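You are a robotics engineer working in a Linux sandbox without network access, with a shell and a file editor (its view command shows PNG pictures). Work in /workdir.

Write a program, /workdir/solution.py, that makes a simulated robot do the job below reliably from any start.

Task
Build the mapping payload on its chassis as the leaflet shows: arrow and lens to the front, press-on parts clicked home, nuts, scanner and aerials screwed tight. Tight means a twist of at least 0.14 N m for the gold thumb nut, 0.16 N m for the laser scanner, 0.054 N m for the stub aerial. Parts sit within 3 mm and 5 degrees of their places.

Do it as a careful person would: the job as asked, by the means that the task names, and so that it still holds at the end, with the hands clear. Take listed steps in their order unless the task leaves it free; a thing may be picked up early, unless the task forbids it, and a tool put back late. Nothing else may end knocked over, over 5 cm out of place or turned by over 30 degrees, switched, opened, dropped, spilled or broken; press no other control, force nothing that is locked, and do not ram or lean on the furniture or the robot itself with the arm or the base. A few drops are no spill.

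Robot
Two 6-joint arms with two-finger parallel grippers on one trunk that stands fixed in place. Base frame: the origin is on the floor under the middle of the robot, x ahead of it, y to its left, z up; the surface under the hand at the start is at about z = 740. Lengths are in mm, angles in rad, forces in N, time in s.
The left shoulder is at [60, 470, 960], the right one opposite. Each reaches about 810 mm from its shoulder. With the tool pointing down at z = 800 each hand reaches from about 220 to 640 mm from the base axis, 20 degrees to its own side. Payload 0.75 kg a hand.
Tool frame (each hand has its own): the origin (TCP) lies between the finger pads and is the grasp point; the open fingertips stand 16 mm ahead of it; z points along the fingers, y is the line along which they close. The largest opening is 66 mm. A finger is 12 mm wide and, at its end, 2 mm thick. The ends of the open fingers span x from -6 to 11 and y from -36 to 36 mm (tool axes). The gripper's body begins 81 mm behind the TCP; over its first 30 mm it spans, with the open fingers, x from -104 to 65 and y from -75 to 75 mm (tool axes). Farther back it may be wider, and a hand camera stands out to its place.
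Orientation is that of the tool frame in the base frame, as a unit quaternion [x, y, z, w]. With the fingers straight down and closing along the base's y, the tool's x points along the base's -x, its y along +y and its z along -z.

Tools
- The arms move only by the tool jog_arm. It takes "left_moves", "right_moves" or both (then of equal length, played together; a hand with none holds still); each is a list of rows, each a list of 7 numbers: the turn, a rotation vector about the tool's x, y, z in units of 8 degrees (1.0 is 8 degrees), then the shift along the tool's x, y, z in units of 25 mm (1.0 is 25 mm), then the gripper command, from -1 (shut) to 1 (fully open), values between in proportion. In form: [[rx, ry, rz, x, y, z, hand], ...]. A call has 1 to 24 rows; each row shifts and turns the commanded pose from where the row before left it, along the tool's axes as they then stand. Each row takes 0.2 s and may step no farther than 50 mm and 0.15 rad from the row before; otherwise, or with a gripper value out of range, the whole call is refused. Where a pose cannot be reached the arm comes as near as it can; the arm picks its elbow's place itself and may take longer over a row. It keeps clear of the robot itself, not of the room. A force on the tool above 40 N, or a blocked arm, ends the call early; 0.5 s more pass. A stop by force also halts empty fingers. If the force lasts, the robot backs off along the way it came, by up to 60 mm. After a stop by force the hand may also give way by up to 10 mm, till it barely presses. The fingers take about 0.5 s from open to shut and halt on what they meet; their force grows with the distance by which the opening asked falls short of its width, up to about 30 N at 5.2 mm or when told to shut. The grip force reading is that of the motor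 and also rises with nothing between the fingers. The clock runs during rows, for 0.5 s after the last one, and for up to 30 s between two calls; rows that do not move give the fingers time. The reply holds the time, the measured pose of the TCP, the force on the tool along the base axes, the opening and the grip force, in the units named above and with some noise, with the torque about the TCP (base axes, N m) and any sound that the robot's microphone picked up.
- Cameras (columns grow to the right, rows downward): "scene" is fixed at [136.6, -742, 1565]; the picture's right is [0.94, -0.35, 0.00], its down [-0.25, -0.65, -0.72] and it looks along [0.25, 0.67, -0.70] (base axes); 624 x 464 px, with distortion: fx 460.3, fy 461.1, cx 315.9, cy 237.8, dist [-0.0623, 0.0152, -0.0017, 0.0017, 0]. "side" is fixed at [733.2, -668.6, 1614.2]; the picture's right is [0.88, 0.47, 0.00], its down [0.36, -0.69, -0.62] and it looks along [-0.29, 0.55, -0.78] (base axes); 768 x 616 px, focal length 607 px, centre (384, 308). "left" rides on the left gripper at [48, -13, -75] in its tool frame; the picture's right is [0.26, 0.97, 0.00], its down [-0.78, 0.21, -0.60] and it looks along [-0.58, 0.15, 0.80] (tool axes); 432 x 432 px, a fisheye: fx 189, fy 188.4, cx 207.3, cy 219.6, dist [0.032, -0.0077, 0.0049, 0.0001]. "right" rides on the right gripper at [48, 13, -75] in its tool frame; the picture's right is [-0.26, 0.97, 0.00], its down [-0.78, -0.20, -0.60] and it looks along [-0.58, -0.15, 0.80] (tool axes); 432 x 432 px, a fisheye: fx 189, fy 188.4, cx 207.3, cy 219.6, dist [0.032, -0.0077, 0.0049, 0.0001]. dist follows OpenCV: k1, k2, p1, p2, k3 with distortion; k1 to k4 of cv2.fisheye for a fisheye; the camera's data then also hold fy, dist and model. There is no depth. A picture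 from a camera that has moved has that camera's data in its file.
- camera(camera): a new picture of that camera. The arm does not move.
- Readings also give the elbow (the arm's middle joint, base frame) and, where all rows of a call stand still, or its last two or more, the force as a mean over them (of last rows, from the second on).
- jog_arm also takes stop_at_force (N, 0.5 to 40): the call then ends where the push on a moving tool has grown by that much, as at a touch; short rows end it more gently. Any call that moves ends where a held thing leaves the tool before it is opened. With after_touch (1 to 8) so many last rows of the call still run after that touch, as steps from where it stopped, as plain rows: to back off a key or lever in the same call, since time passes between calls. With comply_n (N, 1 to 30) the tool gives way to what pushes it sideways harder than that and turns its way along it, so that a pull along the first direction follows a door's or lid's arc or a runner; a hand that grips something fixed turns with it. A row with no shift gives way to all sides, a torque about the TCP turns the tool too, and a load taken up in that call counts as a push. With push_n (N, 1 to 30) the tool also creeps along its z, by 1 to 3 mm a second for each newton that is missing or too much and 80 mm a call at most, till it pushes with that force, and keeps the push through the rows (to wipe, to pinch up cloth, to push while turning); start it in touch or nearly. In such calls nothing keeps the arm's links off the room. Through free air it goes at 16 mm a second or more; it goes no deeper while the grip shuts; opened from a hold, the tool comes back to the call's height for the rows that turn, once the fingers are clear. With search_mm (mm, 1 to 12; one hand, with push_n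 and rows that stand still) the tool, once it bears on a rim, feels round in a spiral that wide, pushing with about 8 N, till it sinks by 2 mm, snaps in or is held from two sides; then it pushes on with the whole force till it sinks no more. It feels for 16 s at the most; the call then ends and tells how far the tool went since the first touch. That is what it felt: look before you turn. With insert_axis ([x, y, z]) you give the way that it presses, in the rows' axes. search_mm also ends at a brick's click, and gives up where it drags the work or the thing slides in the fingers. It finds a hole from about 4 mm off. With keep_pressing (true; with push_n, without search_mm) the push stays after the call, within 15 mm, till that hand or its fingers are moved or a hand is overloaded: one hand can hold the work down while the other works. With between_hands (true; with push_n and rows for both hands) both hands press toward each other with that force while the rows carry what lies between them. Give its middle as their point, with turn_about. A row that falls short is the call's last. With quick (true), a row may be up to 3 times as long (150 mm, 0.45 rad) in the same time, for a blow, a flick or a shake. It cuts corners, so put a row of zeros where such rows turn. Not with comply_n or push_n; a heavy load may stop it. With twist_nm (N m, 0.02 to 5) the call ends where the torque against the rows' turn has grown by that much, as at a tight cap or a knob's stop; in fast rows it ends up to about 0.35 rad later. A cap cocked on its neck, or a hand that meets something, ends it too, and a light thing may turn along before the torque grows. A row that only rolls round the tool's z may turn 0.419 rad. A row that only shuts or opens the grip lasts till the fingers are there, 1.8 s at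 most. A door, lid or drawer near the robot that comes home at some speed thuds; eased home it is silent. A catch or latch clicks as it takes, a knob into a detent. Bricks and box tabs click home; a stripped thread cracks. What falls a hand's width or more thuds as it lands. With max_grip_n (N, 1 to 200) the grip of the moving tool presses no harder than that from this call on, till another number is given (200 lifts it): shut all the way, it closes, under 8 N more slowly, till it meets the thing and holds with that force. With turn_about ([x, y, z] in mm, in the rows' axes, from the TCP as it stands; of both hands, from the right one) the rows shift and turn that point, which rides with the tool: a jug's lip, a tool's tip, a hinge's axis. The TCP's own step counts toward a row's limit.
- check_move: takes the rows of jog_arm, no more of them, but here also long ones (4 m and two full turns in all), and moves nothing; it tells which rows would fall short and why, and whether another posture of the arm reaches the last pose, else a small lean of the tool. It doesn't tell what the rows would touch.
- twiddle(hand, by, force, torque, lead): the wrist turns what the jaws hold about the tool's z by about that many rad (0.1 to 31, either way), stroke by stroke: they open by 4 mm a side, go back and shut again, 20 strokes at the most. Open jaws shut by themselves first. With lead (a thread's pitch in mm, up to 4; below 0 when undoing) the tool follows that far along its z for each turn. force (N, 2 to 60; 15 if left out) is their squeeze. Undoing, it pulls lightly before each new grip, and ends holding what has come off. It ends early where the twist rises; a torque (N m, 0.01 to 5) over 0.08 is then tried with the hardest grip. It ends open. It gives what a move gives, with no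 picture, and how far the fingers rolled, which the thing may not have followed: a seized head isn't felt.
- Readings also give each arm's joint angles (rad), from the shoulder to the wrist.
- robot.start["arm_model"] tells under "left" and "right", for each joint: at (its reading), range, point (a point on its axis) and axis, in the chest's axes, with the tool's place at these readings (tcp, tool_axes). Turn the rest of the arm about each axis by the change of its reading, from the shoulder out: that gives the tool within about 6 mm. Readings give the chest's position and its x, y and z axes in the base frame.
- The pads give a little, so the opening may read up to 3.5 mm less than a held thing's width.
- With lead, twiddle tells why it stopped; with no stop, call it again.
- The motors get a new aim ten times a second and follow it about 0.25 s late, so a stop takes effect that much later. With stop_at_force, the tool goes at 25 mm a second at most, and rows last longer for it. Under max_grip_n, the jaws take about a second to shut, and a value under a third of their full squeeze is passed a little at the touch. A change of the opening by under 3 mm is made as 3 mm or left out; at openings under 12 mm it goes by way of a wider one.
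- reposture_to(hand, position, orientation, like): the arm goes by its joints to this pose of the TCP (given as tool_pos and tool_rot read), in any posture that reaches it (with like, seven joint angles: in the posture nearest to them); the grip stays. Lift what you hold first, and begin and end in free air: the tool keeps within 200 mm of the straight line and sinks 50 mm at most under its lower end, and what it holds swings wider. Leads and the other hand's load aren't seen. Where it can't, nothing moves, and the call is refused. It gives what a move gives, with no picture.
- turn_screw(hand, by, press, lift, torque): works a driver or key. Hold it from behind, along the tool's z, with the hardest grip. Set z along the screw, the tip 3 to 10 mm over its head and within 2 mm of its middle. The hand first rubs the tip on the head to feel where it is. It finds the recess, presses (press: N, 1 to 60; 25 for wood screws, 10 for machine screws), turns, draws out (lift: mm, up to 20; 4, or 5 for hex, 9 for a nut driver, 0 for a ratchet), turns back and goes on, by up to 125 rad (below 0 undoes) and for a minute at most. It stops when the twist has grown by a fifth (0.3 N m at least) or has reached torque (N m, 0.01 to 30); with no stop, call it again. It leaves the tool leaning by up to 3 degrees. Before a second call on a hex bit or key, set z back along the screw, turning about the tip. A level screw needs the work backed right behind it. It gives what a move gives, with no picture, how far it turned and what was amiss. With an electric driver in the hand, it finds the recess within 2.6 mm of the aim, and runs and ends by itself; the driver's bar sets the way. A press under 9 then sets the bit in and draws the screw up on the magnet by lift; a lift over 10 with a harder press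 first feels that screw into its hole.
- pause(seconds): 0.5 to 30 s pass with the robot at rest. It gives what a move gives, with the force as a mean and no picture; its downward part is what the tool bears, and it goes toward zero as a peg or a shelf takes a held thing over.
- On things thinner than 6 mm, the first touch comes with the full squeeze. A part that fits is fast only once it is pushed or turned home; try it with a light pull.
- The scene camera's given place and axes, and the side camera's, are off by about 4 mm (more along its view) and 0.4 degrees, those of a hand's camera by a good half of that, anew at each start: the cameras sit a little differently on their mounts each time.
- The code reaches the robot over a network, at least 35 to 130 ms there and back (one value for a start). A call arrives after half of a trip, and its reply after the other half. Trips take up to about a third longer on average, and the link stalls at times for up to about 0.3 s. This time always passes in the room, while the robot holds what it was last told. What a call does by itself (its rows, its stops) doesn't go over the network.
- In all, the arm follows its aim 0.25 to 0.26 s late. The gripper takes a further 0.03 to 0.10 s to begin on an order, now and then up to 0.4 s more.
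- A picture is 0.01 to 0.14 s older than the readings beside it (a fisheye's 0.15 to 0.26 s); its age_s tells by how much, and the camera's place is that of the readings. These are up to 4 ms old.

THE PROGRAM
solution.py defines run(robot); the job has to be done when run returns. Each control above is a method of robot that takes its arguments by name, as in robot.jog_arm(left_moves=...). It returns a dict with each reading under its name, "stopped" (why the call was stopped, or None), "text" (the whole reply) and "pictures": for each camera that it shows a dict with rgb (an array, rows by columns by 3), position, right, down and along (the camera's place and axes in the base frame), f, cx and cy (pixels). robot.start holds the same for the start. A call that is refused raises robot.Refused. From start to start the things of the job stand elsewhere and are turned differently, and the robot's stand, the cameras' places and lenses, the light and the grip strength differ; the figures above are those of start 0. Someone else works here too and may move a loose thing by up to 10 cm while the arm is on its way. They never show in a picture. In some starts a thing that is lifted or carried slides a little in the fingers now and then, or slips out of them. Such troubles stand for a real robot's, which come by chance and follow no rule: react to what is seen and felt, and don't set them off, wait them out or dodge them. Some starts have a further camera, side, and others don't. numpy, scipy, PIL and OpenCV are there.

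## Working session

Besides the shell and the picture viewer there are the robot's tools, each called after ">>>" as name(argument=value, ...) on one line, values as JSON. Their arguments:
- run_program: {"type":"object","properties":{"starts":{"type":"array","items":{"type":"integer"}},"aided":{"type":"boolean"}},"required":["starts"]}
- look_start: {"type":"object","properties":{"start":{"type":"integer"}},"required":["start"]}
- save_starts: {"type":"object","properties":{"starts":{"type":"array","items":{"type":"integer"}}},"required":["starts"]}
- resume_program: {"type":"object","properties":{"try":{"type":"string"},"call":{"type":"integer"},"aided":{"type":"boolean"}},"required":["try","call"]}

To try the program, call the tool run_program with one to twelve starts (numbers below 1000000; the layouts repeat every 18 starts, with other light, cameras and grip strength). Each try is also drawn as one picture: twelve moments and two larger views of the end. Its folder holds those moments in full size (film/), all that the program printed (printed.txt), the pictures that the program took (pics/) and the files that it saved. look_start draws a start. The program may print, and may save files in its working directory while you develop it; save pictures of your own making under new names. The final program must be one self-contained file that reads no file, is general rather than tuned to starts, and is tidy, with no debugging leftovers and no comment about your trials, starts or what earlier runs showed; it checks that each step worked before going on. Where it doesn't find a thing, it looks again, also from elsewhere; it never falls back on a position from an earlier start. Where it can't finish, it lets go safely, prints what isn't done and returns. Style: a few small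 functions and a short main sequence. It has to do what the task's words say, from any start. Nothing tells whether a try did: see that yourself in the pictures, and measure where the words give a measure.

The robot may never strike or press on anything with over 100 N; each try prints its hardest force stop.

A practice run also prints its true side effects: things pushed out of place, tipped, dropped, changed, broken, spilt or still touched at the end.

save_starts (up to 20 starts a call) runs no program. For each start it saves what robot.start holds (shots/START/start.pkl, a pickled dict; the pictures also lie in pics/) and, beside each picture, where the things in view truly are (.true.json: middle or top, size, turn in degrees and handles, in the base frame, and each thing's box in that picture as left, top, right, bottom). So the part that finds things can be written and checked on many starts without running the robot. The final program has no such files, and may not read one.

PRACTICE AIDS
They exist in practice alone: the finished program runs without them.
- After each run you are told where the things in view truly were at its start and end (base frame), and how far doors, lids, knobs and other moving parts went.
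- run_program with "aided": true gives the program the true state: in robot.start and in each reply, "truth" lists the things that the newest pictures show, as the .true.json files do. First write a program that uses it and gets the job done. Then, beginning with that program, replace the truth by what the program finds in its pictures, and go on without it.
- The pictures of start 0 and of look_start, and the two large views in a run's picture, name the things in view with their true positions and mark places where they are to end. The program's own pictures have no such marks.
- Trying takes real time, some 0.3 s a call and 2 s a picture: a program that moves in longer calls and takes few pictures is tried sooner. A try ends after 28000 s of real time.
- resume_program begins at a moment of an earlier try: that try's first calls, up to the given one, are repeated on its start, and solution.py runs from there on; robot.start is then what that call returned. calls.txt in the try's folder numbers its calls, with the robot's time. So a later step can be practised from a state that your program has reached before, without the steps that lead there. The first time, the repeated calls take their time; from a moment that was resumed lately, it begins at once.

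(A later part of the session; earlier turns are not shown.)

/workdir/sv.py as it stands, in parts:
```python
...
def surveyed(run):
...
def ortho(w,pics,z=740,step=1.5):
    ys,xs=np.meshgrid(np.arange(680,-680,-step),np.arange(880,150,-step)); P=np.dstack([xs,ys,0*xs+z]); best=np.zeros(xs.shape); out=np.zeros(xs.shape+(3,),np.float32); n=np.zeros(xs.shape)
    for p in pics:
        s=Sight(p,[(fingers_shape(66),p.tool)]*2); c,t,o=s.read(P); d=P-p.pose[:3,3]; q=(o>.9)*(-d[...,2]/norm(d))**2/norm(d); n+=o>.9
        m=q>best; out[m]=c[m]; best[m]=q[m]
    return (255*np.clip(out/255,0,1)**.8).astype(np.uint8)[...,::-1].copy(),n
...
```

```bash
cd /workdir && cat src/h_skills.py src/i_handle.py src/j_screw.py
```

```text
# ----------------------------------------------------------------------------
# Moving and looking
# ----------------------------------------------------------------------------

def height_map(world, margin):
    """Looks up the top of all that stands within margin of some points."""
    heights = np.full((240, 320), TABLE_Z if world.surveyed else TABLE_Z + 100, np.float32)
    heights[:36] = 840

    def cells(points):
        return tuple(np.moveaxis(((points[..., :2] + [0, 800]) / 5).astype(int).clip(0, [239, 319]), -1, 0))

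    for thing in world.things:
        if not thing.holder and not thing.lost:
            points = carry(thing.pose, thing.shape.skin)
            np.maximum.at(heights, cells(points), points[:, 2])
    heights = cv2.dilate(heights, cv2.getStructuringElement(cv2.MORPH_ELLIPSE, (2 * (margin // 5) + 1,) * 2))
    return lambda points: heights[cells(points)]


def route(world, hand, goal, margin=25):
    """Joints that take the tool up, over all that is in the way, and down to the goal."""
    ends = np.array([hand.true_joints, solve(hand.side, goal)])
    count = int(max(norm(goal[:3, 3] - hand.pose[:3, 3]) / 15, np.abs(ends[1] - ends[0]).max() / 0.08)) + 2
    tools = np.array([tool_pose(hand.side, joints) for joints in np.linspace(*ends, count)])
    tools[:, :3, 3] = np.linspace(hand.pose[:3, 3], goal[:3, 3], count)
    skin = hand_shape(hand.side, round(max(hand.gap, hand.opening))).skin[::4]
    if hand.load:
        skin = np.vstack([skin, carry(hand.load.place, hand.load.shape.skin)])
    points = skin @ tools[:, :3, :3].swapaxes(1, 2) + tools[:, None, :3, 3]
    needed = tools[:, 2, 3] + (height_map(world, margin)(points) + margin - points[..., 2]).max(1).clip(0)
    tools[:, 2, 3] = np.minimum(np.maximum.accumulate(needed), np.maximum.accumulate(needed[::-1])[::-1])
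    tools = np.concatenate([line(hand.pose, tools[0]), tools[1:-1], line(tools[-1], goal)])
    path = np.unwrap(solve(hand.side, tools), axis=0).clip(LOWEST - 0.12, HIGHEST + 0.04)
    return [joints - hand.error(joints) for joints in path]


def line(start, end, spacing=8):
    """Tool poses along the straight way between two."""
    step = difference(start, end)
    return np.array([nudged(start, k * step) for k in np.linspace(0, 1, int(norm(step[:3]) / spacing) + 2)])


def travel(world, hand, goal):
    hand.follow(route(world, hand, goal), pace=0.07)


def glide(hand, goal, pace=0.025, rest=1, free=True):
    """Takes the tool straight to a pose."""
    hand.follow([hand.joints_for(pose) for pose in line(hand.pose, goal)[1:]], pace, rest, free)


def settle(hand, goal, point, slack, tries=3):
    """Comes down on a pose, anew if a point of the tool misses its place by more than slack (across, up)."""
    for left in range(tries - 1, -1, -1):
        glide(hand, goal)
        miss = carry(hand.pose, point) - carry(goal, point)
        if not left or (norm(miss[:2]) < slack[0] and abs(miss[2]) < slack[1]):
            return miss
        glide(hand, shift(z=8) @ goal, rest=0)


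def viewpoint(world, hand, target, distance, swing=0, lean=0, roll=0):
    """A tool pose within reach from which the camera sees a point past the fingertips, or None.

    The angles count from the way the arm reaches out; the lean is changed as far as need be."""
    leans = np.arange(-30, 66, 5)
    behind = shift(*(distance * np.array([0.2, 0, -0.98]) - MOUNT[hand.side][:3, 3]))
    spot = shift(*target) @ turn("z", heading(target - SHOULDER[hand.side]) + swing)
    tools = np.array([spot @ turn("y", -angle) @ DOWN @ turn("z", roll) @ behind for angle in leans])
    points = hand_shape(hand.side, 66).skin[::4] @ tools[:, :3, :3].swapaxes(1, 2) + tools[:, None, :3, 3]
    free = (points[..., 2] - height_map(world, 20)(points)).min(1) > 20
    costs = np.where(free & (leeway(solve(hand.side, tools)) > 0.1), np.abs(leans - lean), np.inf)
    return tools[costs.argmin()] if np.isfinite(costs.min()) else None


def look(world, hand, *things):
    """Takes a picture and fits the things to it; tells how well each of them fits."""
    picture = world.shoot(hand)
    return [world.fit(picture, thing) for thing in things]


def park(world, hand):
    sign = np.sign(SHOULDER[hand.side][1])
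    spot = shift(300, 450 * sign, 960) @ DOWN
    if norm(hand.pose[:3, 3] - spot[:3, 3]) > 40:
        travel(world, hand, spot)


def overlook(hand, x, y, lean):
    """A tool pose high over the hand's own half of the table."""
    return shift(x, y * np.sign(SHOULDER[hand.side][1]), 975) @ turn("y", -lean) @ DOWN


def find_chassis(world, hand):
    """Looks for the chassis with a hand whose errors are not yet known."""
    for spot in [(440, 60, 15), (400, -20, 20), (440, 160, 20), (340, 60, 25)]:
        travel(world, hand, overlook(hand, *spot))
        picture = world.shoot(hand)
        world.fit(picture, None)
        sight, shape = Sight(picture, world.scene(hand)[-2:]), SHAPES["chassis"]
        pose = sight.match(shape, shift(500, 0, TABLE_Z), lattice(240, 41)).pose
        pose = max((sight.match(shape, pose @ turn("z", yaw), lattice(16, 9)) for yaw in range(-9, 10, 3)), key=lambda find: find.score).pose
        chassis = world.chassis or world.add("chassis", shift(*pose[:3, 3]), spread(40, 0.2, 0.05, 0.15))
        if (world.fit(picture, chassis, pose) or 0) >= 0.3:
            world.chassis = chassis
            return
        world.things = [thing for thing in world.things if thing is world.chassis]
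    raise Setback("the chassis is not to be seen")


def calibrate(world, hand):
    """Learns an arm's errors by looking at the chassis from all round."""
    middle = carry(world.chassis.pose, [0, 60 * np.sign(SHOULDER[hand.side][1]), PLATE_Z])
    for view in [(240, 0, 15, 0), (230, 40, 25, 0), (220, 20, 25, 80), (230, -40, 35, 20), (220, -20, 15, -80), (220, 0, 25, -150)]:
        pose = viewpoint(world, hand, middle, *view)
        if pose is not None:
            travel(world, hand, pose)
            look(world, hand, None, world.chassis)


def survey(world, hand):
    """Pictures of the hand's half of the table."""
    pictures = []
    for spot in [(480, 40, 30), (500, 250, 30), (500, 470, 25), (400, 480, 5), (380, 260, 10), (280, 60, 5), (290, 330, 0)]:
        travel(world, hand, overlook(hand, *spot))
        pictures.append(world.shoot(hand))
        world.fit(pictures[-1], world.chassis)
    return pictures
# ----------------------------------------------------------------------------
# Taking parts up, setting them down and pressing them home
# ----------------------------------------------------------------------------

class Setback(Exception):
    """A step did not go as meant; the part has to be found and tried anew."""


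def other(world, hand):
    return world.hands[hand is world.hands[0]]


def take(world, thing, hold):
    """Grips a part and lifts it."""
    hand, grip = hold.hand, hold.grip
    park(world, other(world, hand))
    thing.place = thing.place @ min(variants(thing.kind), key=lambda v: norm(difference(thing.pose @ v, hold.part)[3:]))
    hand.opening = min(grip.width + 14, 66)
    clear = carry(thing.pose, thing.shape.points)[:, 2].max() - carry(thing.pose @ grip.pose, TIP)[2]
    travel(world, hand, shift(z=clear + 22) @ thing.pose @ grip.pose)
    if (look(world, hand, thing)[0] or 0) < 0.3:
        raise Setback(f"the {thing.kind} is not where it was")
    glide(hand, shift(z=12) @ thing.pose @ grip.pose)
    look(world, hand, thing)
    miss = settle(hand, thing.pose @ grip.pose, TIP, (1.3, 1.0))
    look(world, hand, thing)
    hand.grip(0)
    note(world, "take", thing.kind, hand.side, "miss", miss, "gap", hand.gap, "of", grip.width)
    centred = inverse(hand.pose) @ thing.pose
    centred[1, 3] -= carry(centred @ grip.pose, TIP)[1]
    world.reset(thing, hand.pose @ centred, spread(0.3, 0.3, 1, 1), hand)
    world.loosen(thing, 2.0 if thing.kind == "damper" else 1.0, 4)
    hand.load = thing
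    glide(hand, shift(z=30) @ hand.pose)
    before = thing.place
    note(world, "held", look(world, hand, thing)[0], difference(before, thing.place) * [1, 1, 1, 57, 57, 57], "gap", hand.gap)


def bear(hand, point, force, rest=3):
    """Pushes straight down on a point of the base frame, from where the joints were last led."""
    torques = jacobian(hand.side, hand.true_joints, point)[2] * -force / 1000
    aim = hand.aimed(hand.goal, hand.way) + torques / STIFFNESS
    hand.send([(hand.aim + aim) / 2] * (rest > 0) + [aim] * max(rest, 1))


def relax(hand):
    """Takes the push off, and leaves the tool where it is."""
    hand.goal, hand.way = hand.joints.copy(), np.zeros(6)
    hand.send(np.linspace(hand.aim, hand.aimed(hand.goal, hand.way), 3)[1:])


def let_go(world, hand, slack=8):
    thing = hand.load
    relax(hand)
    hand.grip(hand.gap + 2 + slack)
    world.reset(thing, thing.pose, spread(1.5, 1.5, 2, 3))
    hand.load = None
    glide(hand, shift(z=30) @ hand.pose)


def set_down(world, thing, hold):
    """Puts the held part on the table."""
    hand = hold.hand
    travel(world, hand, shift(z=20) @ hold.part @ inverse(thing.place))
    world.loosen(thing, 1.5, 3)
    look(world, hand, thing)
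    glide(hand, shift(z=6) @ hold.part @ inverse(thing.place))
    glide(hand, shift(z=-1) @ hold.part @ inverse(thing.place), free=False)
    bear(hand, thing.centre, 1.5)
    note(world, "set down", difference(hold.part, thing.pose) * [1, 1, 1, 57, 57, 57])
    where = thing.pose[:2, 3] - hold.part[:2, 3]
    let_go(world, hand, 12)
    world.reset(thing, shift(*where) @ hold.part, spread(2.5, 0.2, 0.3, 8))
    note(world, "lies", look(world, hand, thing)[0])


class Fitting:
    """A held part on its way into its seat on a base. Offsets count outward from the arm, across, and up."""

    def __init__(self, world, thing, base, seat, rim):
        self.world, self.thing, self.base, self.seat, self.hand = world, thing, base, seat, thing.holder
        self.rim, self.top = rim, rim - 0.8
        self.axes = turn("z", heading((base.pose @ seat)[:3, 3] - SHOULDER[self.hand.side]))[:3, :3]

    def tool(self, *offset):
        return shift(*self.axes @ offset) @ self.base.pose @ self.seat @ inverse(self.thing.place)

    @property
    def offset(self):
        return (self.thing.pose - self.base.pose @ self.seat)[:3, 3] @ self.axes

    def hover(self):
        """Comes near in stages, looking at the part and its base."""
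        travel(self.world, self.hand, self.tool(-6, 0, self.rim + 25))
        self.world.loosen(self.thing, 1.0, 2)
        look(self.world, self.hand, self.thing, self.base)
        glide(self.hand, self.tool(-6, 0, self.rim + 9))
        look(self.world, self.hand, self.thing, self.base)

    def lean_on(self, force, *offset, rest=1):
        """Leads the part to an offset while it bears down."""
        goal = self.hand.joints_for(self.tool(*offset))
        self.hand.way = np.where(np.abs(goal - self.hand.goal) > 3e-4, np.sign(goal - self.hand.goal), self.hand.way)
        self.hand.way[1], self.hand.goal = 1, goal
        bear(self.hand, self.thing.pose[:3, 3], force, rest)

    def sweep(self, lane, reach, force=3.0):
        """Sets the part on the rim short of the opening and slides it outward; tells whether it went in."""
        rim, hand = self.rim, self.hand
        glide(hand, self.tool(-reach - 3, lane, rim + 9), rest=0)
        glide(hand, self.tool(-reach - 1, lane, rim + 3))
        lane -= np.clip(self.offset[1] - lane, -1, 1) / 2
        glide(hand, self.tool(-reach - 0.5, lane, rim - 2), rest=0, free=False)
        self.lean_on(force, -reach - 0.5, lane, min(self.offset[2], rim - 1))
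        track = [self.offset]
        for ahead in np.arange(-reach + 0.5, reach + 4):
            self.top = max(self.top, self.offset[2])
            blocked = self.offset[0] < ahead - 4.5 and self.offset[2] < rim - 0.5
            if hand.sounds or blocked or self.offset[2] < min(self.top - 2.2, rim) or self.offset[0] > reach:
                break
            self.lean_on(force, ahead, lane, self.offset[2], rest=0)
            track.append(self.offset)
        note(self.world, "sweep", lane, " ".join("(%.1f %.1f %.1f)" % tuple(t) for t in track), hand.sounds)
        return bool(hand.sounds) or blocked or self.offset[2] < min(self.top - 2.2, rim)

    def enter(self):
        self.hover()
        self.hand.sounds.clear()
        for lane, reach in [(0, 2.5), (1.8, 3), (-1.8, 3), (0.6, 4.5), (-0.6, 4.5), (3.4, 4), (-3.4, 4)]:
            if self.sweep(lane, reach):
                return
            glide(self.hand, self.tool(*self.offset[:2], self.rim + 10), rest=0, free=False)
        raise Setback(f"the {self.thing.kind} does not go in")

    def sink(self):
        """Follows the part down as far as it goes under a light push."""
        hand = self.hand
        while self.offset[2] > 2.5 and not hand.sounds:
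            height = self.offset[2]
            glide(hand, self.tool(*self.offset[:2], max(height - 8, 1)), rest=0, free=False)
            bear(hand, self.thing.pose[:3, 3], 3)
            note(self.world, "sink", self.offset, hand.force)
            if self.offset[2] > height - 1:
                break
        hand.goal = hand.joints.copy()


def force_home(world, hand, point, most):
    """Pushes down on a point harder and harder till something snaps."""
    start = hand.pose
    for force in range(6, most + 1, 3):
        if hand.sounds or hand.reply["stopped"] or norm(hand.force) > 33:
            break
        bear(hand, point, force)
        note(world, "push", force, difference(start, hand.pose) * [1, 1, 1, 57, 57, 57], hand.force, hand.sounds, (hand.reply["stopped"] or "")[:60])
    return "snap" in hand.sounds


def pokes(thing, spot):
    """Tool poses that set the lowest corner of the shut fingertips on a spot of a part."""
    out = [Grip(shift(*spot) @ turn("z", azimuth) @ turn("y", lean) @ DOWN @ shift(*-TIP + [np.clip(lean / 3, -4.6, 4.6), 0, 0]), 0, 0)
           for azimuth in ALL_ROUND for lean in range(-60, 61, 5)]
    return clear_of(out, thing.shape.skin[thing.shape.skin[:, 2] > spot[2] + 1], 0, 2.5)


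def push_on(world, thing, spot, most=33):
    """Presses on a spot of a part with the shut fingertips; tells whether it snapped."""
    station = Station(world, thing, thing.pose, 0, pokes(thing, spot)).check()
    if not np.isfinite(station.cost.min()):
        return False
    hand, grip, _ = station.hold(*lowest(station.cost))
    park(world, other(world, hand))
    hand.opening = 0
    travel(world, hand, shift(z=20) @ thing.pose @ grip.pose)
    look(world, hand, thing)
    settle(hand, shift(z=3) @ thing.pose @ grip.pose, TIP, (1.2, 2.0))
    hand.sounds.clear()
    glide(hand, shift(z=-1) @ thing.pose @ grip.pose, rest=0, free=False)
    snapped = force_home(world, hand, carry(thing.pose, spot), most)
    relax(hand)
    glide(hand, shift(z=25) @ hand.pose)
    return snapped
# ----------------------------------------------------------------------------
# Screwing: strokes about the upright axis of the thread, with the tool leaning as need be
# ----------------------------------------------------------------------------

def about(point, degrees):
    return shift(*point) @ turn("z", degrees) @ shift(*-point)


def swing(hand, tool, pivot, start, end, force=0.0, **options):
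    """Turns a tool pose about an upright axis from one angle to another, bearing down with a force."""
    steps = int(abs(end - start) / 6) + 2
    path = [hand.joints_for(about(pivot, angle) @ tool) for angle in start + (end - start) * (1 - np.cos(np.linspace(0, np.pi, steps + 1))) / 2]
    aims = []
    for before, joints in zip(path, path[1:]):
        hand.way = np.clip((joints - before) / 0.002, -1, 1)
        aims.append(hand.aimed(joints, hand.way) - force / 1000 * jacobian(hand.side, joints, pivot)[2] / STIFFNESS)
    hand.goal = path[-1]
    hand.send(aims, **options)
```

```bash
cd /workdir && cat e7.py e8.py harness.py build.py t9.py sv.py
```

```text
def refind(w,h,x):
    glide(h,shift(z=80)@h.pose); w.shoot(h)
    c=[truth_pose(t)[1] for t in w.robot.truth if NAMES.get(t['name'])==x.kind]
    c=[T for T in c if all(norm(T[:3,3]-t.pose[:3,3])>15 for t in w.things if t is not x and t.kind==x.kind)]
    if c: w.reset(x,min(c,key=lambda T:norm(T[:3,3]-x.pose[:3,3])),spread(3,.2,.3,3))
    if x.kind=='damper':
        pic=w.shoot(h); c0=x.centre; sc=w.scene(h); ix=w.things.index(x); best=[]
        for a in range(0,360,30):
            sc[ix]=(x.shape,shift(*c0[:2],740)@turn('z',a)@shift(-2.6)@LYING['damper']); best.append(located(pic,sc,ix,spread(3,.2,.3,10)) or (None,0))
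        w.reset(x,max(best,key=lambda b:b[1])[0],spread(3,.2,.3,3))
    note(w,'REFIND',x.kind,len(c),x.pose[:3,3])
JOB=[('damper','chassis',shift(x,y,PLATE_Z),6) for x,y in DAMPER_PINS]+[('deck','chassis',shift(z=PLATE_Z+16),5.5),('board','deck',shift(z=3),4.6),('heat sink','board',shift(z=9.3),6.7),('fan','heat sink',shift(z=13.3),4),
 ('camera','deck',shift(0,-78,3),4.5),('motion sensor','deck',shift(0,79,3),4.5),('bridge','deck',shift(z=3),58.6)]+[('nut','bridge',shift(0,y,45.5),13) for y in DECK_STUDS]+[('scanner','bridge',shift(z=45.5),7.5)]+\
 [('marker','chassis',shift(x,y,PLATE_Z+h),4.5) for x,y,h in POSTS]+[('drive','chassis',shift(-54,0,PLATE_Z),11.7)]+[('aerial','chassis',shift(x,y,PLATE_Z+3.7),7.3) for x,y in AERIAL_STUDS]
SPOTS={'damper':[(0,0,21.2)],'deck':[(0,0,3)],'board':[(0,0,9.3)],'heat sink':[(0,0,13.3)],'fan':[(0,0,10.3)],'camera':[(0,0,29.6)],'motion sensor':[(0,0,19.5)],'marker':[(0,0,21)],'drive':[(0,0,43.7)]}
THREADED=('nut','scanner','aerial')
D=np.array([1,1,1,57.3,57.3,57.3])
def truly(w,x):
    c=[t for t in w.robot.truth if NAMES.get(t['name'])==x.kind]
    if not c: return ''
    t=min(c,key=lambda t:norm(np.array(t['centre'])-x.centre)); return 'TRUE %s yaw %s tilt %s'%(t['centre'],t['yaw'],t['tilt'])
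def screw(w,x,f,goal,b,strokes):
    h=f.hand; arm=w.hands.index(h); sweep=goal.stroke(arm,[g is b.grip for g in goal.grips].index(True))
    pivot=x.pose[:3,3].copy(); tool=h.pose; width=h.gap
    note(w,'SCREW sweep',sweep,'offset',f.offset)
    for k in range(strokes):
        for a,c in ((0,-sweep/2),(-sweep/2,-sweep)):
            swing(h,tool,pivot,a,c,3 if k==0 else 0.5)
            note(w,'stroke',k,difference(about(pivot,c)@tool,h.pose)*D,'lag',(h.joints-h.aim)*1e3,'T',h.torque,'F',h.force,h.gap,h.sounds,(h.reply['stopped'] or '')[:50])
        h.grip(width+9)
        if k==0:
            w.attach(x,f.base,shift(z=f.offset[2])@f.seat,spread(.3,2,.5,.1)); h.load=None
        swing(h,tool,pivot,-sweep,0)
        w.doubt[x.slot.start+2,x.slot.start+2]+=.25
        q=look(w,h,x,f.base); note(w,'  look',*q,f.offset,truly(w,x))
        if k%3==0: save(w,'screw_%s_%d'%(x.kind,k),tool=tool,pivot=pivot,sweep=sweep,width=width)
        if 'crack' in str(h.sounds) or k==strokes-1: break
        h.grip(0)
    glide(h,shift(z=60)@h.pose)
def build(w,i,kind,base,seat,rim):
    base=[t for t in w.things if t.kind==base][0]
    x=min([t for t in w.things if t.kind==kind and not t.built],key=lambda t:norm(t.centre-(base.pose@seat)[:3,3]))
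    goal=(Turning if kind in THREADED else Station)(w,x,base.pose@seat,8).check()
    for leg in range(6):
        c,a,b,done=plan(w,x,goal); h=a.hand
        note(w,'PLAN',kind,c,h.side,done,(a.part@a.grip.pose)[:3,2],(b.part@b.grip.pose)[:3,2],(b.part@b.grip.pose)[:3,0])
        if not np.isfinite(c): return False
        try: take(w,x,a)
        except Setback:
            refind(w,h,x); continue
        if done: break
        set_down(w,x,b)
    var=seat@inverse(goal.pose)@b.part
    save(w,'held%d'%i,var=var)
    f=Fitting(w,x,base,var,rim); f.enter(); f.sink()
    if kind in THREADED:
        look(w,h,x,base); save(w,'on%d'%i,var=var); screw(w,x,f,goal,b,STROKES); x.built=True; return True
    ok=force_home(w,h,x.pose[:3,3],15); look(w,h,x,base); note(w,'pressed',f.offset,truly(w,x))
    let_go(w,h); w.attach(x,base,var,spread(.5,.7,.5,.5)); x.built=True
    if not ok:
        save(w,'loose%d'%i); note(w,'loose',*look(w,h,base,x),difference(base.pose@var,x.pose)*D,truly(w,x))
        for spot in SPOTS.get(kind,[]): ok=push_on(w,x,spot) or ok
    note(w,'built',ok,*look(w,h,base,x),difference(base.pose@var,x.pose)*D,truly(w,x))
    return ok or i>3
def experiment(rb):
    resumed=rb.start['clock']>0
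    if resumed: w,ex=load(rb,CK); exec(PRE)
    else:
        w=truth_world(rb)
        for h in w.hands: park(w,h)
        for h in w.hands:
            calibrate(w,h); park(w,h); note(w,h.side,h.errors[:6]*1e3,h.errors[18:21])
    for i in (STEPS if resumed else FRESH):
        save(w,'step%d'%i)
        if not build(w,i,*JOB[i]): break
    save(w,'end')
    for h in w.hands:
        if not h.load: park(w,h)
CK=None; STEPS=FRESH=[]; PRE=''; STROKES=14
def experiment(rb):
    w=World(rb); rb.world=w; pics=[]
    for h in w.hands: park(w,h)
    for h in w.hands:
        find_chassis(w,h); note(w,'chassis',w.chassis.pose[:3,3]); calibrate(w,h); pics+=[(p.hand.side,p.joints,p.pose) for p in survey(w,h)]; park(w,h)
        note(w,h.side,h.errors[:6]*1e3,h.errors[18:21],w.chassis.pose[:3,3])
    save(w,'end',pics=pics)
# ---- development harness (logging, checkpoints, truth) ----
import pickle,time,io,traceback
np.set_printoptions(precision=2,suppress=True,linewidth=200)
NAMES={'marker ball':'marker','sensor deck':'deck','red heat sink':'heat sink','orange motion sensor':'motion sensor','blue bridge':'bridge','blue damper':'damper','computer board':'board','small fan':'fan','white camera':'camera','gold thumb nut':'nut','laser scanner':'scanner','red data drive':'drive','stub aerial':'aerial'}
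def truth_pose(t):
    k=NAMES[t['name']]; sh=SHAPES[k]; R=turn('z',t['yaw']+90)
    if t['tilt']>80 and k in LYING: R=turn('z',t['yaw']+{'damper':180,'drive':270,'camera':180}[k])@LYING[k]; R[:3,3]=0
    T=shift(*t['centre'])@R@shift(*-sh.centre)
    if k not in('deck','aerial'): T[2,3]=740+(LYING[k][2,3] if t['tilt']>80 and k in LYING else 0)
    return k,T
def listed(t): return t['things'] if isinstance(t,dict) else (t or [])
class Logged:
    def __init__(s,robot,n=0):
        s.robot=robot; s.start=robot.start; s.Refused=robot.Refused; s.n=n; s.f=open('log.pkl','wb'); s.world=None; s.truth=listed(robot.start.get('truth')); s.clock=0
    def put(s,**k): pickle.dump(dict(n=s.n,**k),s.f); s.f.flush()
    def __getattr__(s,name):
        if name.startswith('_'): raise AttributeError(name)
        def call(**k):
            r=getattr(s.robot,name)(**k); s.n+=1; s.clock=r.get('clock',s.clock)
            if r.get('truth'): s.truth=listed(r['truth'])
            s.put(what=name,args=k,reply={a:b for a,b in r.items() if a!='pictures' or name=='camera'},aims={h.side:h.aim.copy() for h in s.world.hands} if s.world else None)
            return r
        return call
_fit=World.fit
def _logfit(w,pic,thing,*a,**k):
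    before=(thing or pic.hand).pose.copy(); cam0=w.camera_pose(pic.hand); w.surprise=-1; q=_fit(w,pic,thing,*a,**k)
    if isinstance(w.robot,Logged):
        w.robot.put(what='fit',side=pic.hand.side,kind=thing.kind if thing else 'fingers',q=q,surprise=w.surprise,before=before,cam0=cam0,after=(thing or pic.hand).pose.copy(),cam=w.camera_pose(pic.hand),
            tool=pic.hand.pose.copy(),gap=pic.hand.gap,things=[(t.kind,t.pose.copy()) for t in w.things if not t.lost],index=[t for t in w.things if not t.lost].index(thing) if thing else -1)
    return q
World.fit=_logfit
def note(w,*a):
    t=' '.join(('%.2f'%x if isinstance(x,float) else str(x)) for x in a); w.robot.put(what='note',text=t)
    with open('notes.txt','a') as f: f.write('%d %.0fs %s\n'%(w.robot.n,w.robot.clock,t))
class _P(pickle.Pickler):
    def persistent_id(s,o):
        if isinstance(o,Logged): return ('robot',)
        if isinstance(o,Shape):
            for k,v in SHAPES.items():
                if v is o: return ('shape',k)
        if isinstance(o,type) and o.__name__ in('World','Hand','Thing','Shape','Solid','Grip','Hold','Leg'): return ('class',o.__name__)
def save(w,name,**extra):
    with open('ck_%s.pkl'%name,'wb') as f: _P(f).dump((w.robot.n,w,extra))
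    note(w,'CHECKPOINT',name,'call',w.robot.n)
def load(rb,path):
    class U(pickle.Unpickler):
        def persistent_load(s,p): return rb if p[0]=='robot' else SHAPES[p[1]] if p[0]=='shape' else globals()[p[1]]
    n,w,extra=U(open(path,'rb')).load()
    if isinstance(rb,Logged): rb.n=n; rb.world=w
    return w,extra
def said(h):
    t=h.reply['text']; return ' | '.join(l for l in t.split('\n') if l and not l.startswith(('left_','right_','clock','chest')))[:400]
def truth_world(rb):
    w=World(rb); rb.world=w; th=rb.truth; ae=[t for t in th if 'aerial' in t['name']][0]['centre']
    w.chassis=w.add('chassis',shift(ae[0]-17,ae[1]+301,740),spread(2,.2,.05,.1))
    for t in th:
        if t['name'] not in NAMES: continue
        k,T=truth_pose(t); w.add(k,T,spread(1.5,.2,.3,2) if k not in('deck','aerial') else spread(2,2,3,2))
        if k=='aerial': w.add(k,shift(0,-48)@T,spread(3,1,1,3))
    return w
def run(robot):
    rb=Logged(robot)
    try: experiment(rb)
    except Exception: print(traceback.format_exc()[-900:])
"""python3 build.py [exp-file]: writes solution.py from src (and the dev harness when an experiment is named)."""
import glob,sys
parts=sorted(glob.glob('/workdir/src/[a-y]_*.py'))
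text='\n\n'.join(open(f).read().strip('\n')+'\n' for f in parts)
if len(sys.argv)>1:
    text="import os\nos.environ['OMP_NUM_THREADS']=os.environ['OPENBLAS_NUM_THREADS']='1'\n"+text+'\n\n'+open('/workdir/harness.py').read()+'\n\n'+open(sys.argv[1]).read()
    for a in sys.argv[2:]: text+='\n'+a+'\n'
compile(text,'solution.py','exec'); open('/workdir/solution.py','w').write(text); print(len(text.splitlines()),'lines')
from sv import *
STOCK=[('leaflet',1),('rack',1),('cradle',1),('deck',1),('bridge',1),('scanner',1),('board',1),('heat sink',1),('fan',1),('drive',1),('aerial',2),('motion sensor',1),('damper',4),('camera',1),('nut',2),('marker',2)]
for k in SHAPES:
    if len(sys.argv)<2: print(k,[(-a[2,:3]).round(2).tolist() for a in attitudes(k)])
for run in sys.argv[1:]:
    w,pics=surveyed(run); t0=time.time(); sights=[]; truth=[truth_pose(t) for t in truth_of(int(run.split('start')[1]))]
    for p in pics:
        with w.recalled(p): sights.append(Sight(p,w.scene(p.hand)))
    ground=ground_of(w); print(run,'%.1f'%(time.time()-t0))
    for kind,n in STOCK:
        t0=time.time(); way=attitudes(kind)[0]
        finds=sorted([posed(sights,kind,s,[way]) for s in suspects(sights,ground,kind,way,n+2)],key=lambda f:-f.score); out=[]
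        for i,f in enumerate(finds):
            c=[T for k,T in truth if k==kind]; sh=SHAPES[kind]
            if c:
                T=min(c,key=lambda T:norm(carry(T,sh.centre)-carry(f.pose,sh.centre))); d=carry(f.pose,sh.centre)-carry(T,sh.centre)
                out.append('%.0f:%s %.0f'%(f.score,d.round(),wrapped(np.degrees(difference(T,f.pose)[5]),SYMMETRY.get(kind,360) or 360)))
            else: out.append('%.0f:%s %.0f'%(f.score,(f.pose[:3,3]-w.chassis.pose[:3,3]).round(),heading(f.pose[:3,0])))
            if i<n:
                for s in sights: s.explain([(sh,f.pose)])
        print(' ',kind,'%.1fs'%(time.time()-t0),' | '.join(out))
from dev import *
from t3 import truth_of
import dev
class R: pass
def surveyed(run):
    run=sorted(glob.glob('/workdir/runs/%s'%run))[0]
    w,ex=load(R(),run+'/ck_end.pkl'); log=readlog(run); cams=[r['reply']['pictures'] for r in log if r['what']=='camera']
    pics=[]
    for side,joints,pose in ex['pics']:
        h=[h for h in w.hands if h.side==side][0]
        d=min([c[side] for c in cams if side in c],key=lambda d:norm(solve(side,Picture.__new__(Picture).__class__ and raw_pose(d)@inverse(MOUNT[side]))-joints))
        p=Picture(d); p.hand=h; p.moment=[(joints if x is h else x.joints.copy(),66) for x in w.hands]; p.tool=tool_pose(side,joints+h.error(joints)-h.errors[STRAY]); p.pose=p.tool@nudged(MOUNT[side],h.errors[CAMERA]); pics.append(p)
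    return w,pics
def raw_pose(d):
    T=shift(*d['position']); T[:3,:3]=np.c_[d['right'],d['down'],d['along']]; return T
def ortho(w,pics,z=740,step=1.5):
    ys,xs=np.meshgrid(np.arange(680,-680,-step),np.arange(880,150,-step)); P=np.dstack([xs,ys,0*xs+z]); best=np.zeros(xs.shape); out=np.zeros(xs.shape+(3,),np.float32); n=np.zeros(xs.shape)
    for p in pics:
        s=Sight(p,[(fingers_shape(66),p.tool)]*2); c,t,o=s.read(P); d=P-p.pose[:3,3]; q=(o>.9)*(-d[...,2]/norm(d))**2/norm(d); n+=o>.9
        m=q>best; out[m]=c[m]; best[m]=q[m]
    return (255*np.clip(out/255,0,1)**.8).astype(np.uint8)[...,::-1].copy(),n
if __name__=='__main__':
    ims=[]
    for r in sys.argv[1:]:
        w,pics=surveyed(r); im,n=ortho(w,pics); ims.append(im)
    cv2.imwrite('v/m.png',np.vstack([np.hstack(ims[i:i+2]) for i in range(0,len(ims),2)]))
```

```bash
cd /workdir && python3 - <<'E'
from sv import *
w,pics=surveyed('026_start1'); im,n=ortho(w,pics)
cv2.imwrite('v/m.png',np.vstack([im,cv2.applyColorMap((np.clip(n,0,8)*31).astype(np.uint8),cv2.COLORMAP_JET)]))
E
cat dev.py t3.py | head -90
```

```text
"""Loads the source parts into one namespace for offline work."""
import os,glob,pickle,json,sys,time
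os.environ['OMP_NUM_THREADS']=os.environ['OPENBLAS_NUM_THREADS']='1'
for _f in sorted(glob.glob('/workdir/src/[a-y]_*.py')): exec(compile(open(_f).read(),_f,'exec'))
np.set_printoptions(precision=2,suppress=True,linewidth=200)
from plot import grid,panel
def overlay(pic,items,T,half,n=400,raw=False,label=''):
    """items: list of (points in base, colour)"""
    eye=pic.pose[:3,3]; z=np.array(T,float)-eye; d=norm(z); z/=d; x=np.cross(z,UP)
    if norm(x)<.2: x=-pic.pose[:3,0]-z*(z@-pic.pose[:3,0])
    x=unit(x); y=np.cross(z,x); f=n/2/half*d
    g=(np.stack(np.meshgrid(np.arange(n),np.arange(n)),-1)-n/2+.5)/f
    uv=pic.project(eye+100*(z+g[...,:1]*x+g[...,1:]*y)).astype(np.float32)
    im=cv2.remap(pic.rgb,uv,None,cv2.INTER_CUBIC); im=(255*np.clip(im/255,0,1)**.75).astype(np.uint8)[...,::-1].copy()
    for P,col in items:
        if not len(P): continue
        q=(np.asarray(P)-eye)@np.c_[x,y,z]; q=q[q[:,2]>1]; u=q[:,:2]/q[:,2:]*f+n/2-.5
        for a in u[np.abs(u).max(1)<5000]: cv2.circle(im,(int(round(a[0]*16)),int(round(a[1]*16))),12,col,-1,cv2.LINE_AA,4)
    cv2.putText(im,str(label),(3,14),0,.45,(0,255,255)); return im
def raw(pic,items=(),k=2,label=''):
    im=cv2.resize((255*np.clip(pic.rgb/255,0,1)**.75).astype(np.uint8)[...,::-1].copy(),None,fx=k,fy=k,interpolation=cv2.INTER_CUBIC)
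    for P,col in items:
        if len(P):
            for a in (pic.project(np.asarray(P))+.5)*k-.5: cv2.circle(im,(int(round(a[0]*16)),int(round(a[1]*16))),12,col,-1,cv2.LINE_AA,4)
    cv2.putText(im,str(label),(3,14),0,.45,(0,255,255)); return im
exec(compile(open('/workdir/harness.py').read(),'harness.py','exec'))
def readlog(run):
    run=run if os.path.exists(run) else sorted(glob.glob('/workdir/runs/%s*'%run))[0]
    out=[]; f=open(run+'/log.pkl','rb')
    while True:
        try: out.append(pickle.load(f))
        except EOFError: return out
def shapeof(k): return SHAPES.get(k)
def fitview(log,i,half=None,n=330,bare=False):
    """overlay of fit record i: red = before, green = after"""
    r=log[i]; c=[x for x in log[:i] if x['what']=='camera'][-1]; pic=Picture(c['reply']['pictures'][r['side']])
    items=[]
    for col,cam,T in (((0,0,255),r['cam0'],r['before']),((0,255,0),r['cam'],r['after'])):
        sc=[(shapeof(k),p) for k,p in r['things'] if shapeof(k)]+[(fingers_shape(round(r['gap']*2)/2),r['tool'])]
        ix=r['index'] if r['index']>=0 else len(sc)-1
        if r['index']>=0: ix=sum(1 for k,p in r['things'][:ix] if shapeof(k))
        sc[ix]=(sc[ix][0],T); pic.pose=cam; e=Edges(pic,sc,ix,200)
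        items.append((carry(r['cam']@inverse(cam)@T,e.points),col))
    sh=sc[ix][0]
    return overlay(pic,[] if bare else items,carry(r['after'],sh.centre),half or sh.radius*1.25+6,n,label='%d %s q%.2f s%.0f'%(r['n'],r['kind'],r['q'] or 0,r['surprise']))
from dev import *
class R:
    def reposture_to(s,**k): return s.start
def truth_of(s):
    th={}
    for f in glob.glob(f'/workdir/shots/{s}/pics/*.true.json'):
        for t in listed(json.load(open(f))): th[t['name'],tuple(t['centre'])]=t
    return [t for t in th.values() if t['name'] in NAMES]
ZD=PLATE_Z+16; ZT=ZD+3
SEATS=[('damper',shift(x,y,PLATE_Z)) for x,y in DAMPER_PINS]+[('deck',shift(z=ZD)),('board',shift(z=ZT)),('heat sink',shift(z=ZT+9.3)),('fan',shift(z=ZT+22.7)),('camera',shift(0,-78,ZT)),('motion sensor',shift(0,79,ZT)),
 ('bridge',shift(z=ZT))]+[('nut',shift(0,y,ZT+46)) for y in DECK_STUDS]+[('scanner',shift(z=ZT+46))]+[('marker',shift(x,y,PLATE_Z+h)) for x,y,h in POSTS]+[('drive',shift(-54,0,PLATE_Z))]+[('aerial',shift(x,y,PLATE_Z+3.7)) for x,y in AERIAL_STUDS]
def world_of(s):
    rb=R(); rb.start=pickle.load(open(f'shots/{s}/start.pkl','rb')); rb.truth=truth_of(s); w=truth_world(rb)
    for y in (-480,-530): w.add('marker',shift(260,y,740),spread(3,.3,.3,3))
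    return w,w.chassis
def lean(T): return np.degrees(np.arccos(-T[2,2]))*np.sign(T[2,0])
if __name__=='__main__':
  for s in map(int,sys.argv[1:]):
    w,ch=world_of(s); t0=time.time(); out=[]
    for k,seat in SEATS:
        c=[t for t in w.things if t.kind==k and not t.built]
        if not c: continue
        x=min(c,key=lambda t:norm(t.centre-(ch.pose@seat)[:3,3])); g=Station(w,x,ch.pose@seat,8).check(); txt=k[:6]+':'; st=Station(w,x,x.pose,14).check()
        for _ in range(4):
            c,a,b,done=plan(w,x,g.pose)
            txt+='%s%.0f>%.0f'%(a.hand.side[0],lean(a.part@a.grip.pose),lean(b.part@b.grip.pose))+('(%.1f)'%c if done else ',')
            x.place=b.part
            if done: break
        x.place=ch.pose@seat; x.built=True
        if c>3.5 or txt.count(',')>1 or st.cost.min()>2.5: out.append(txt+('[take %.1f put %.1f]'%(st.cost.min(),g.cost.min())))
    print(s,'%.0fs'%(time.time()-t0),ch.pose[:2,3],' '.join(out))
```

View /workdir/v/m.png

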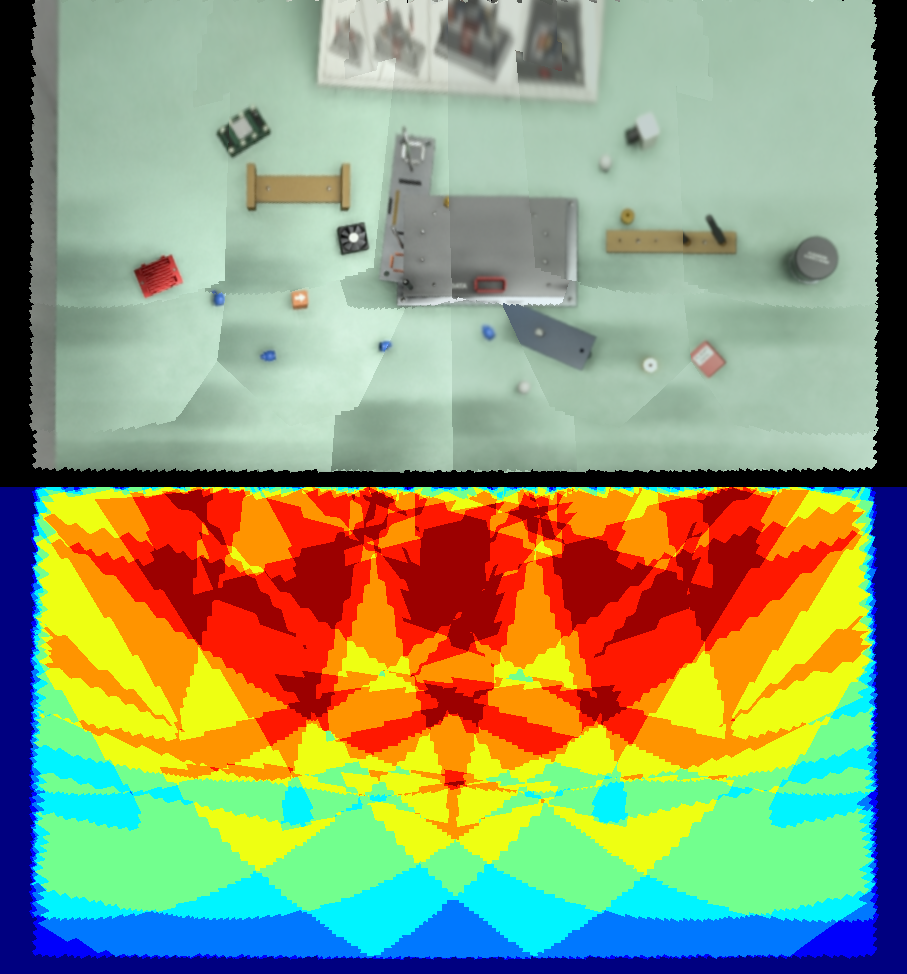

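```bash
cd /workdir && python3 build.py e8.py
```

```text
1775 lines
```

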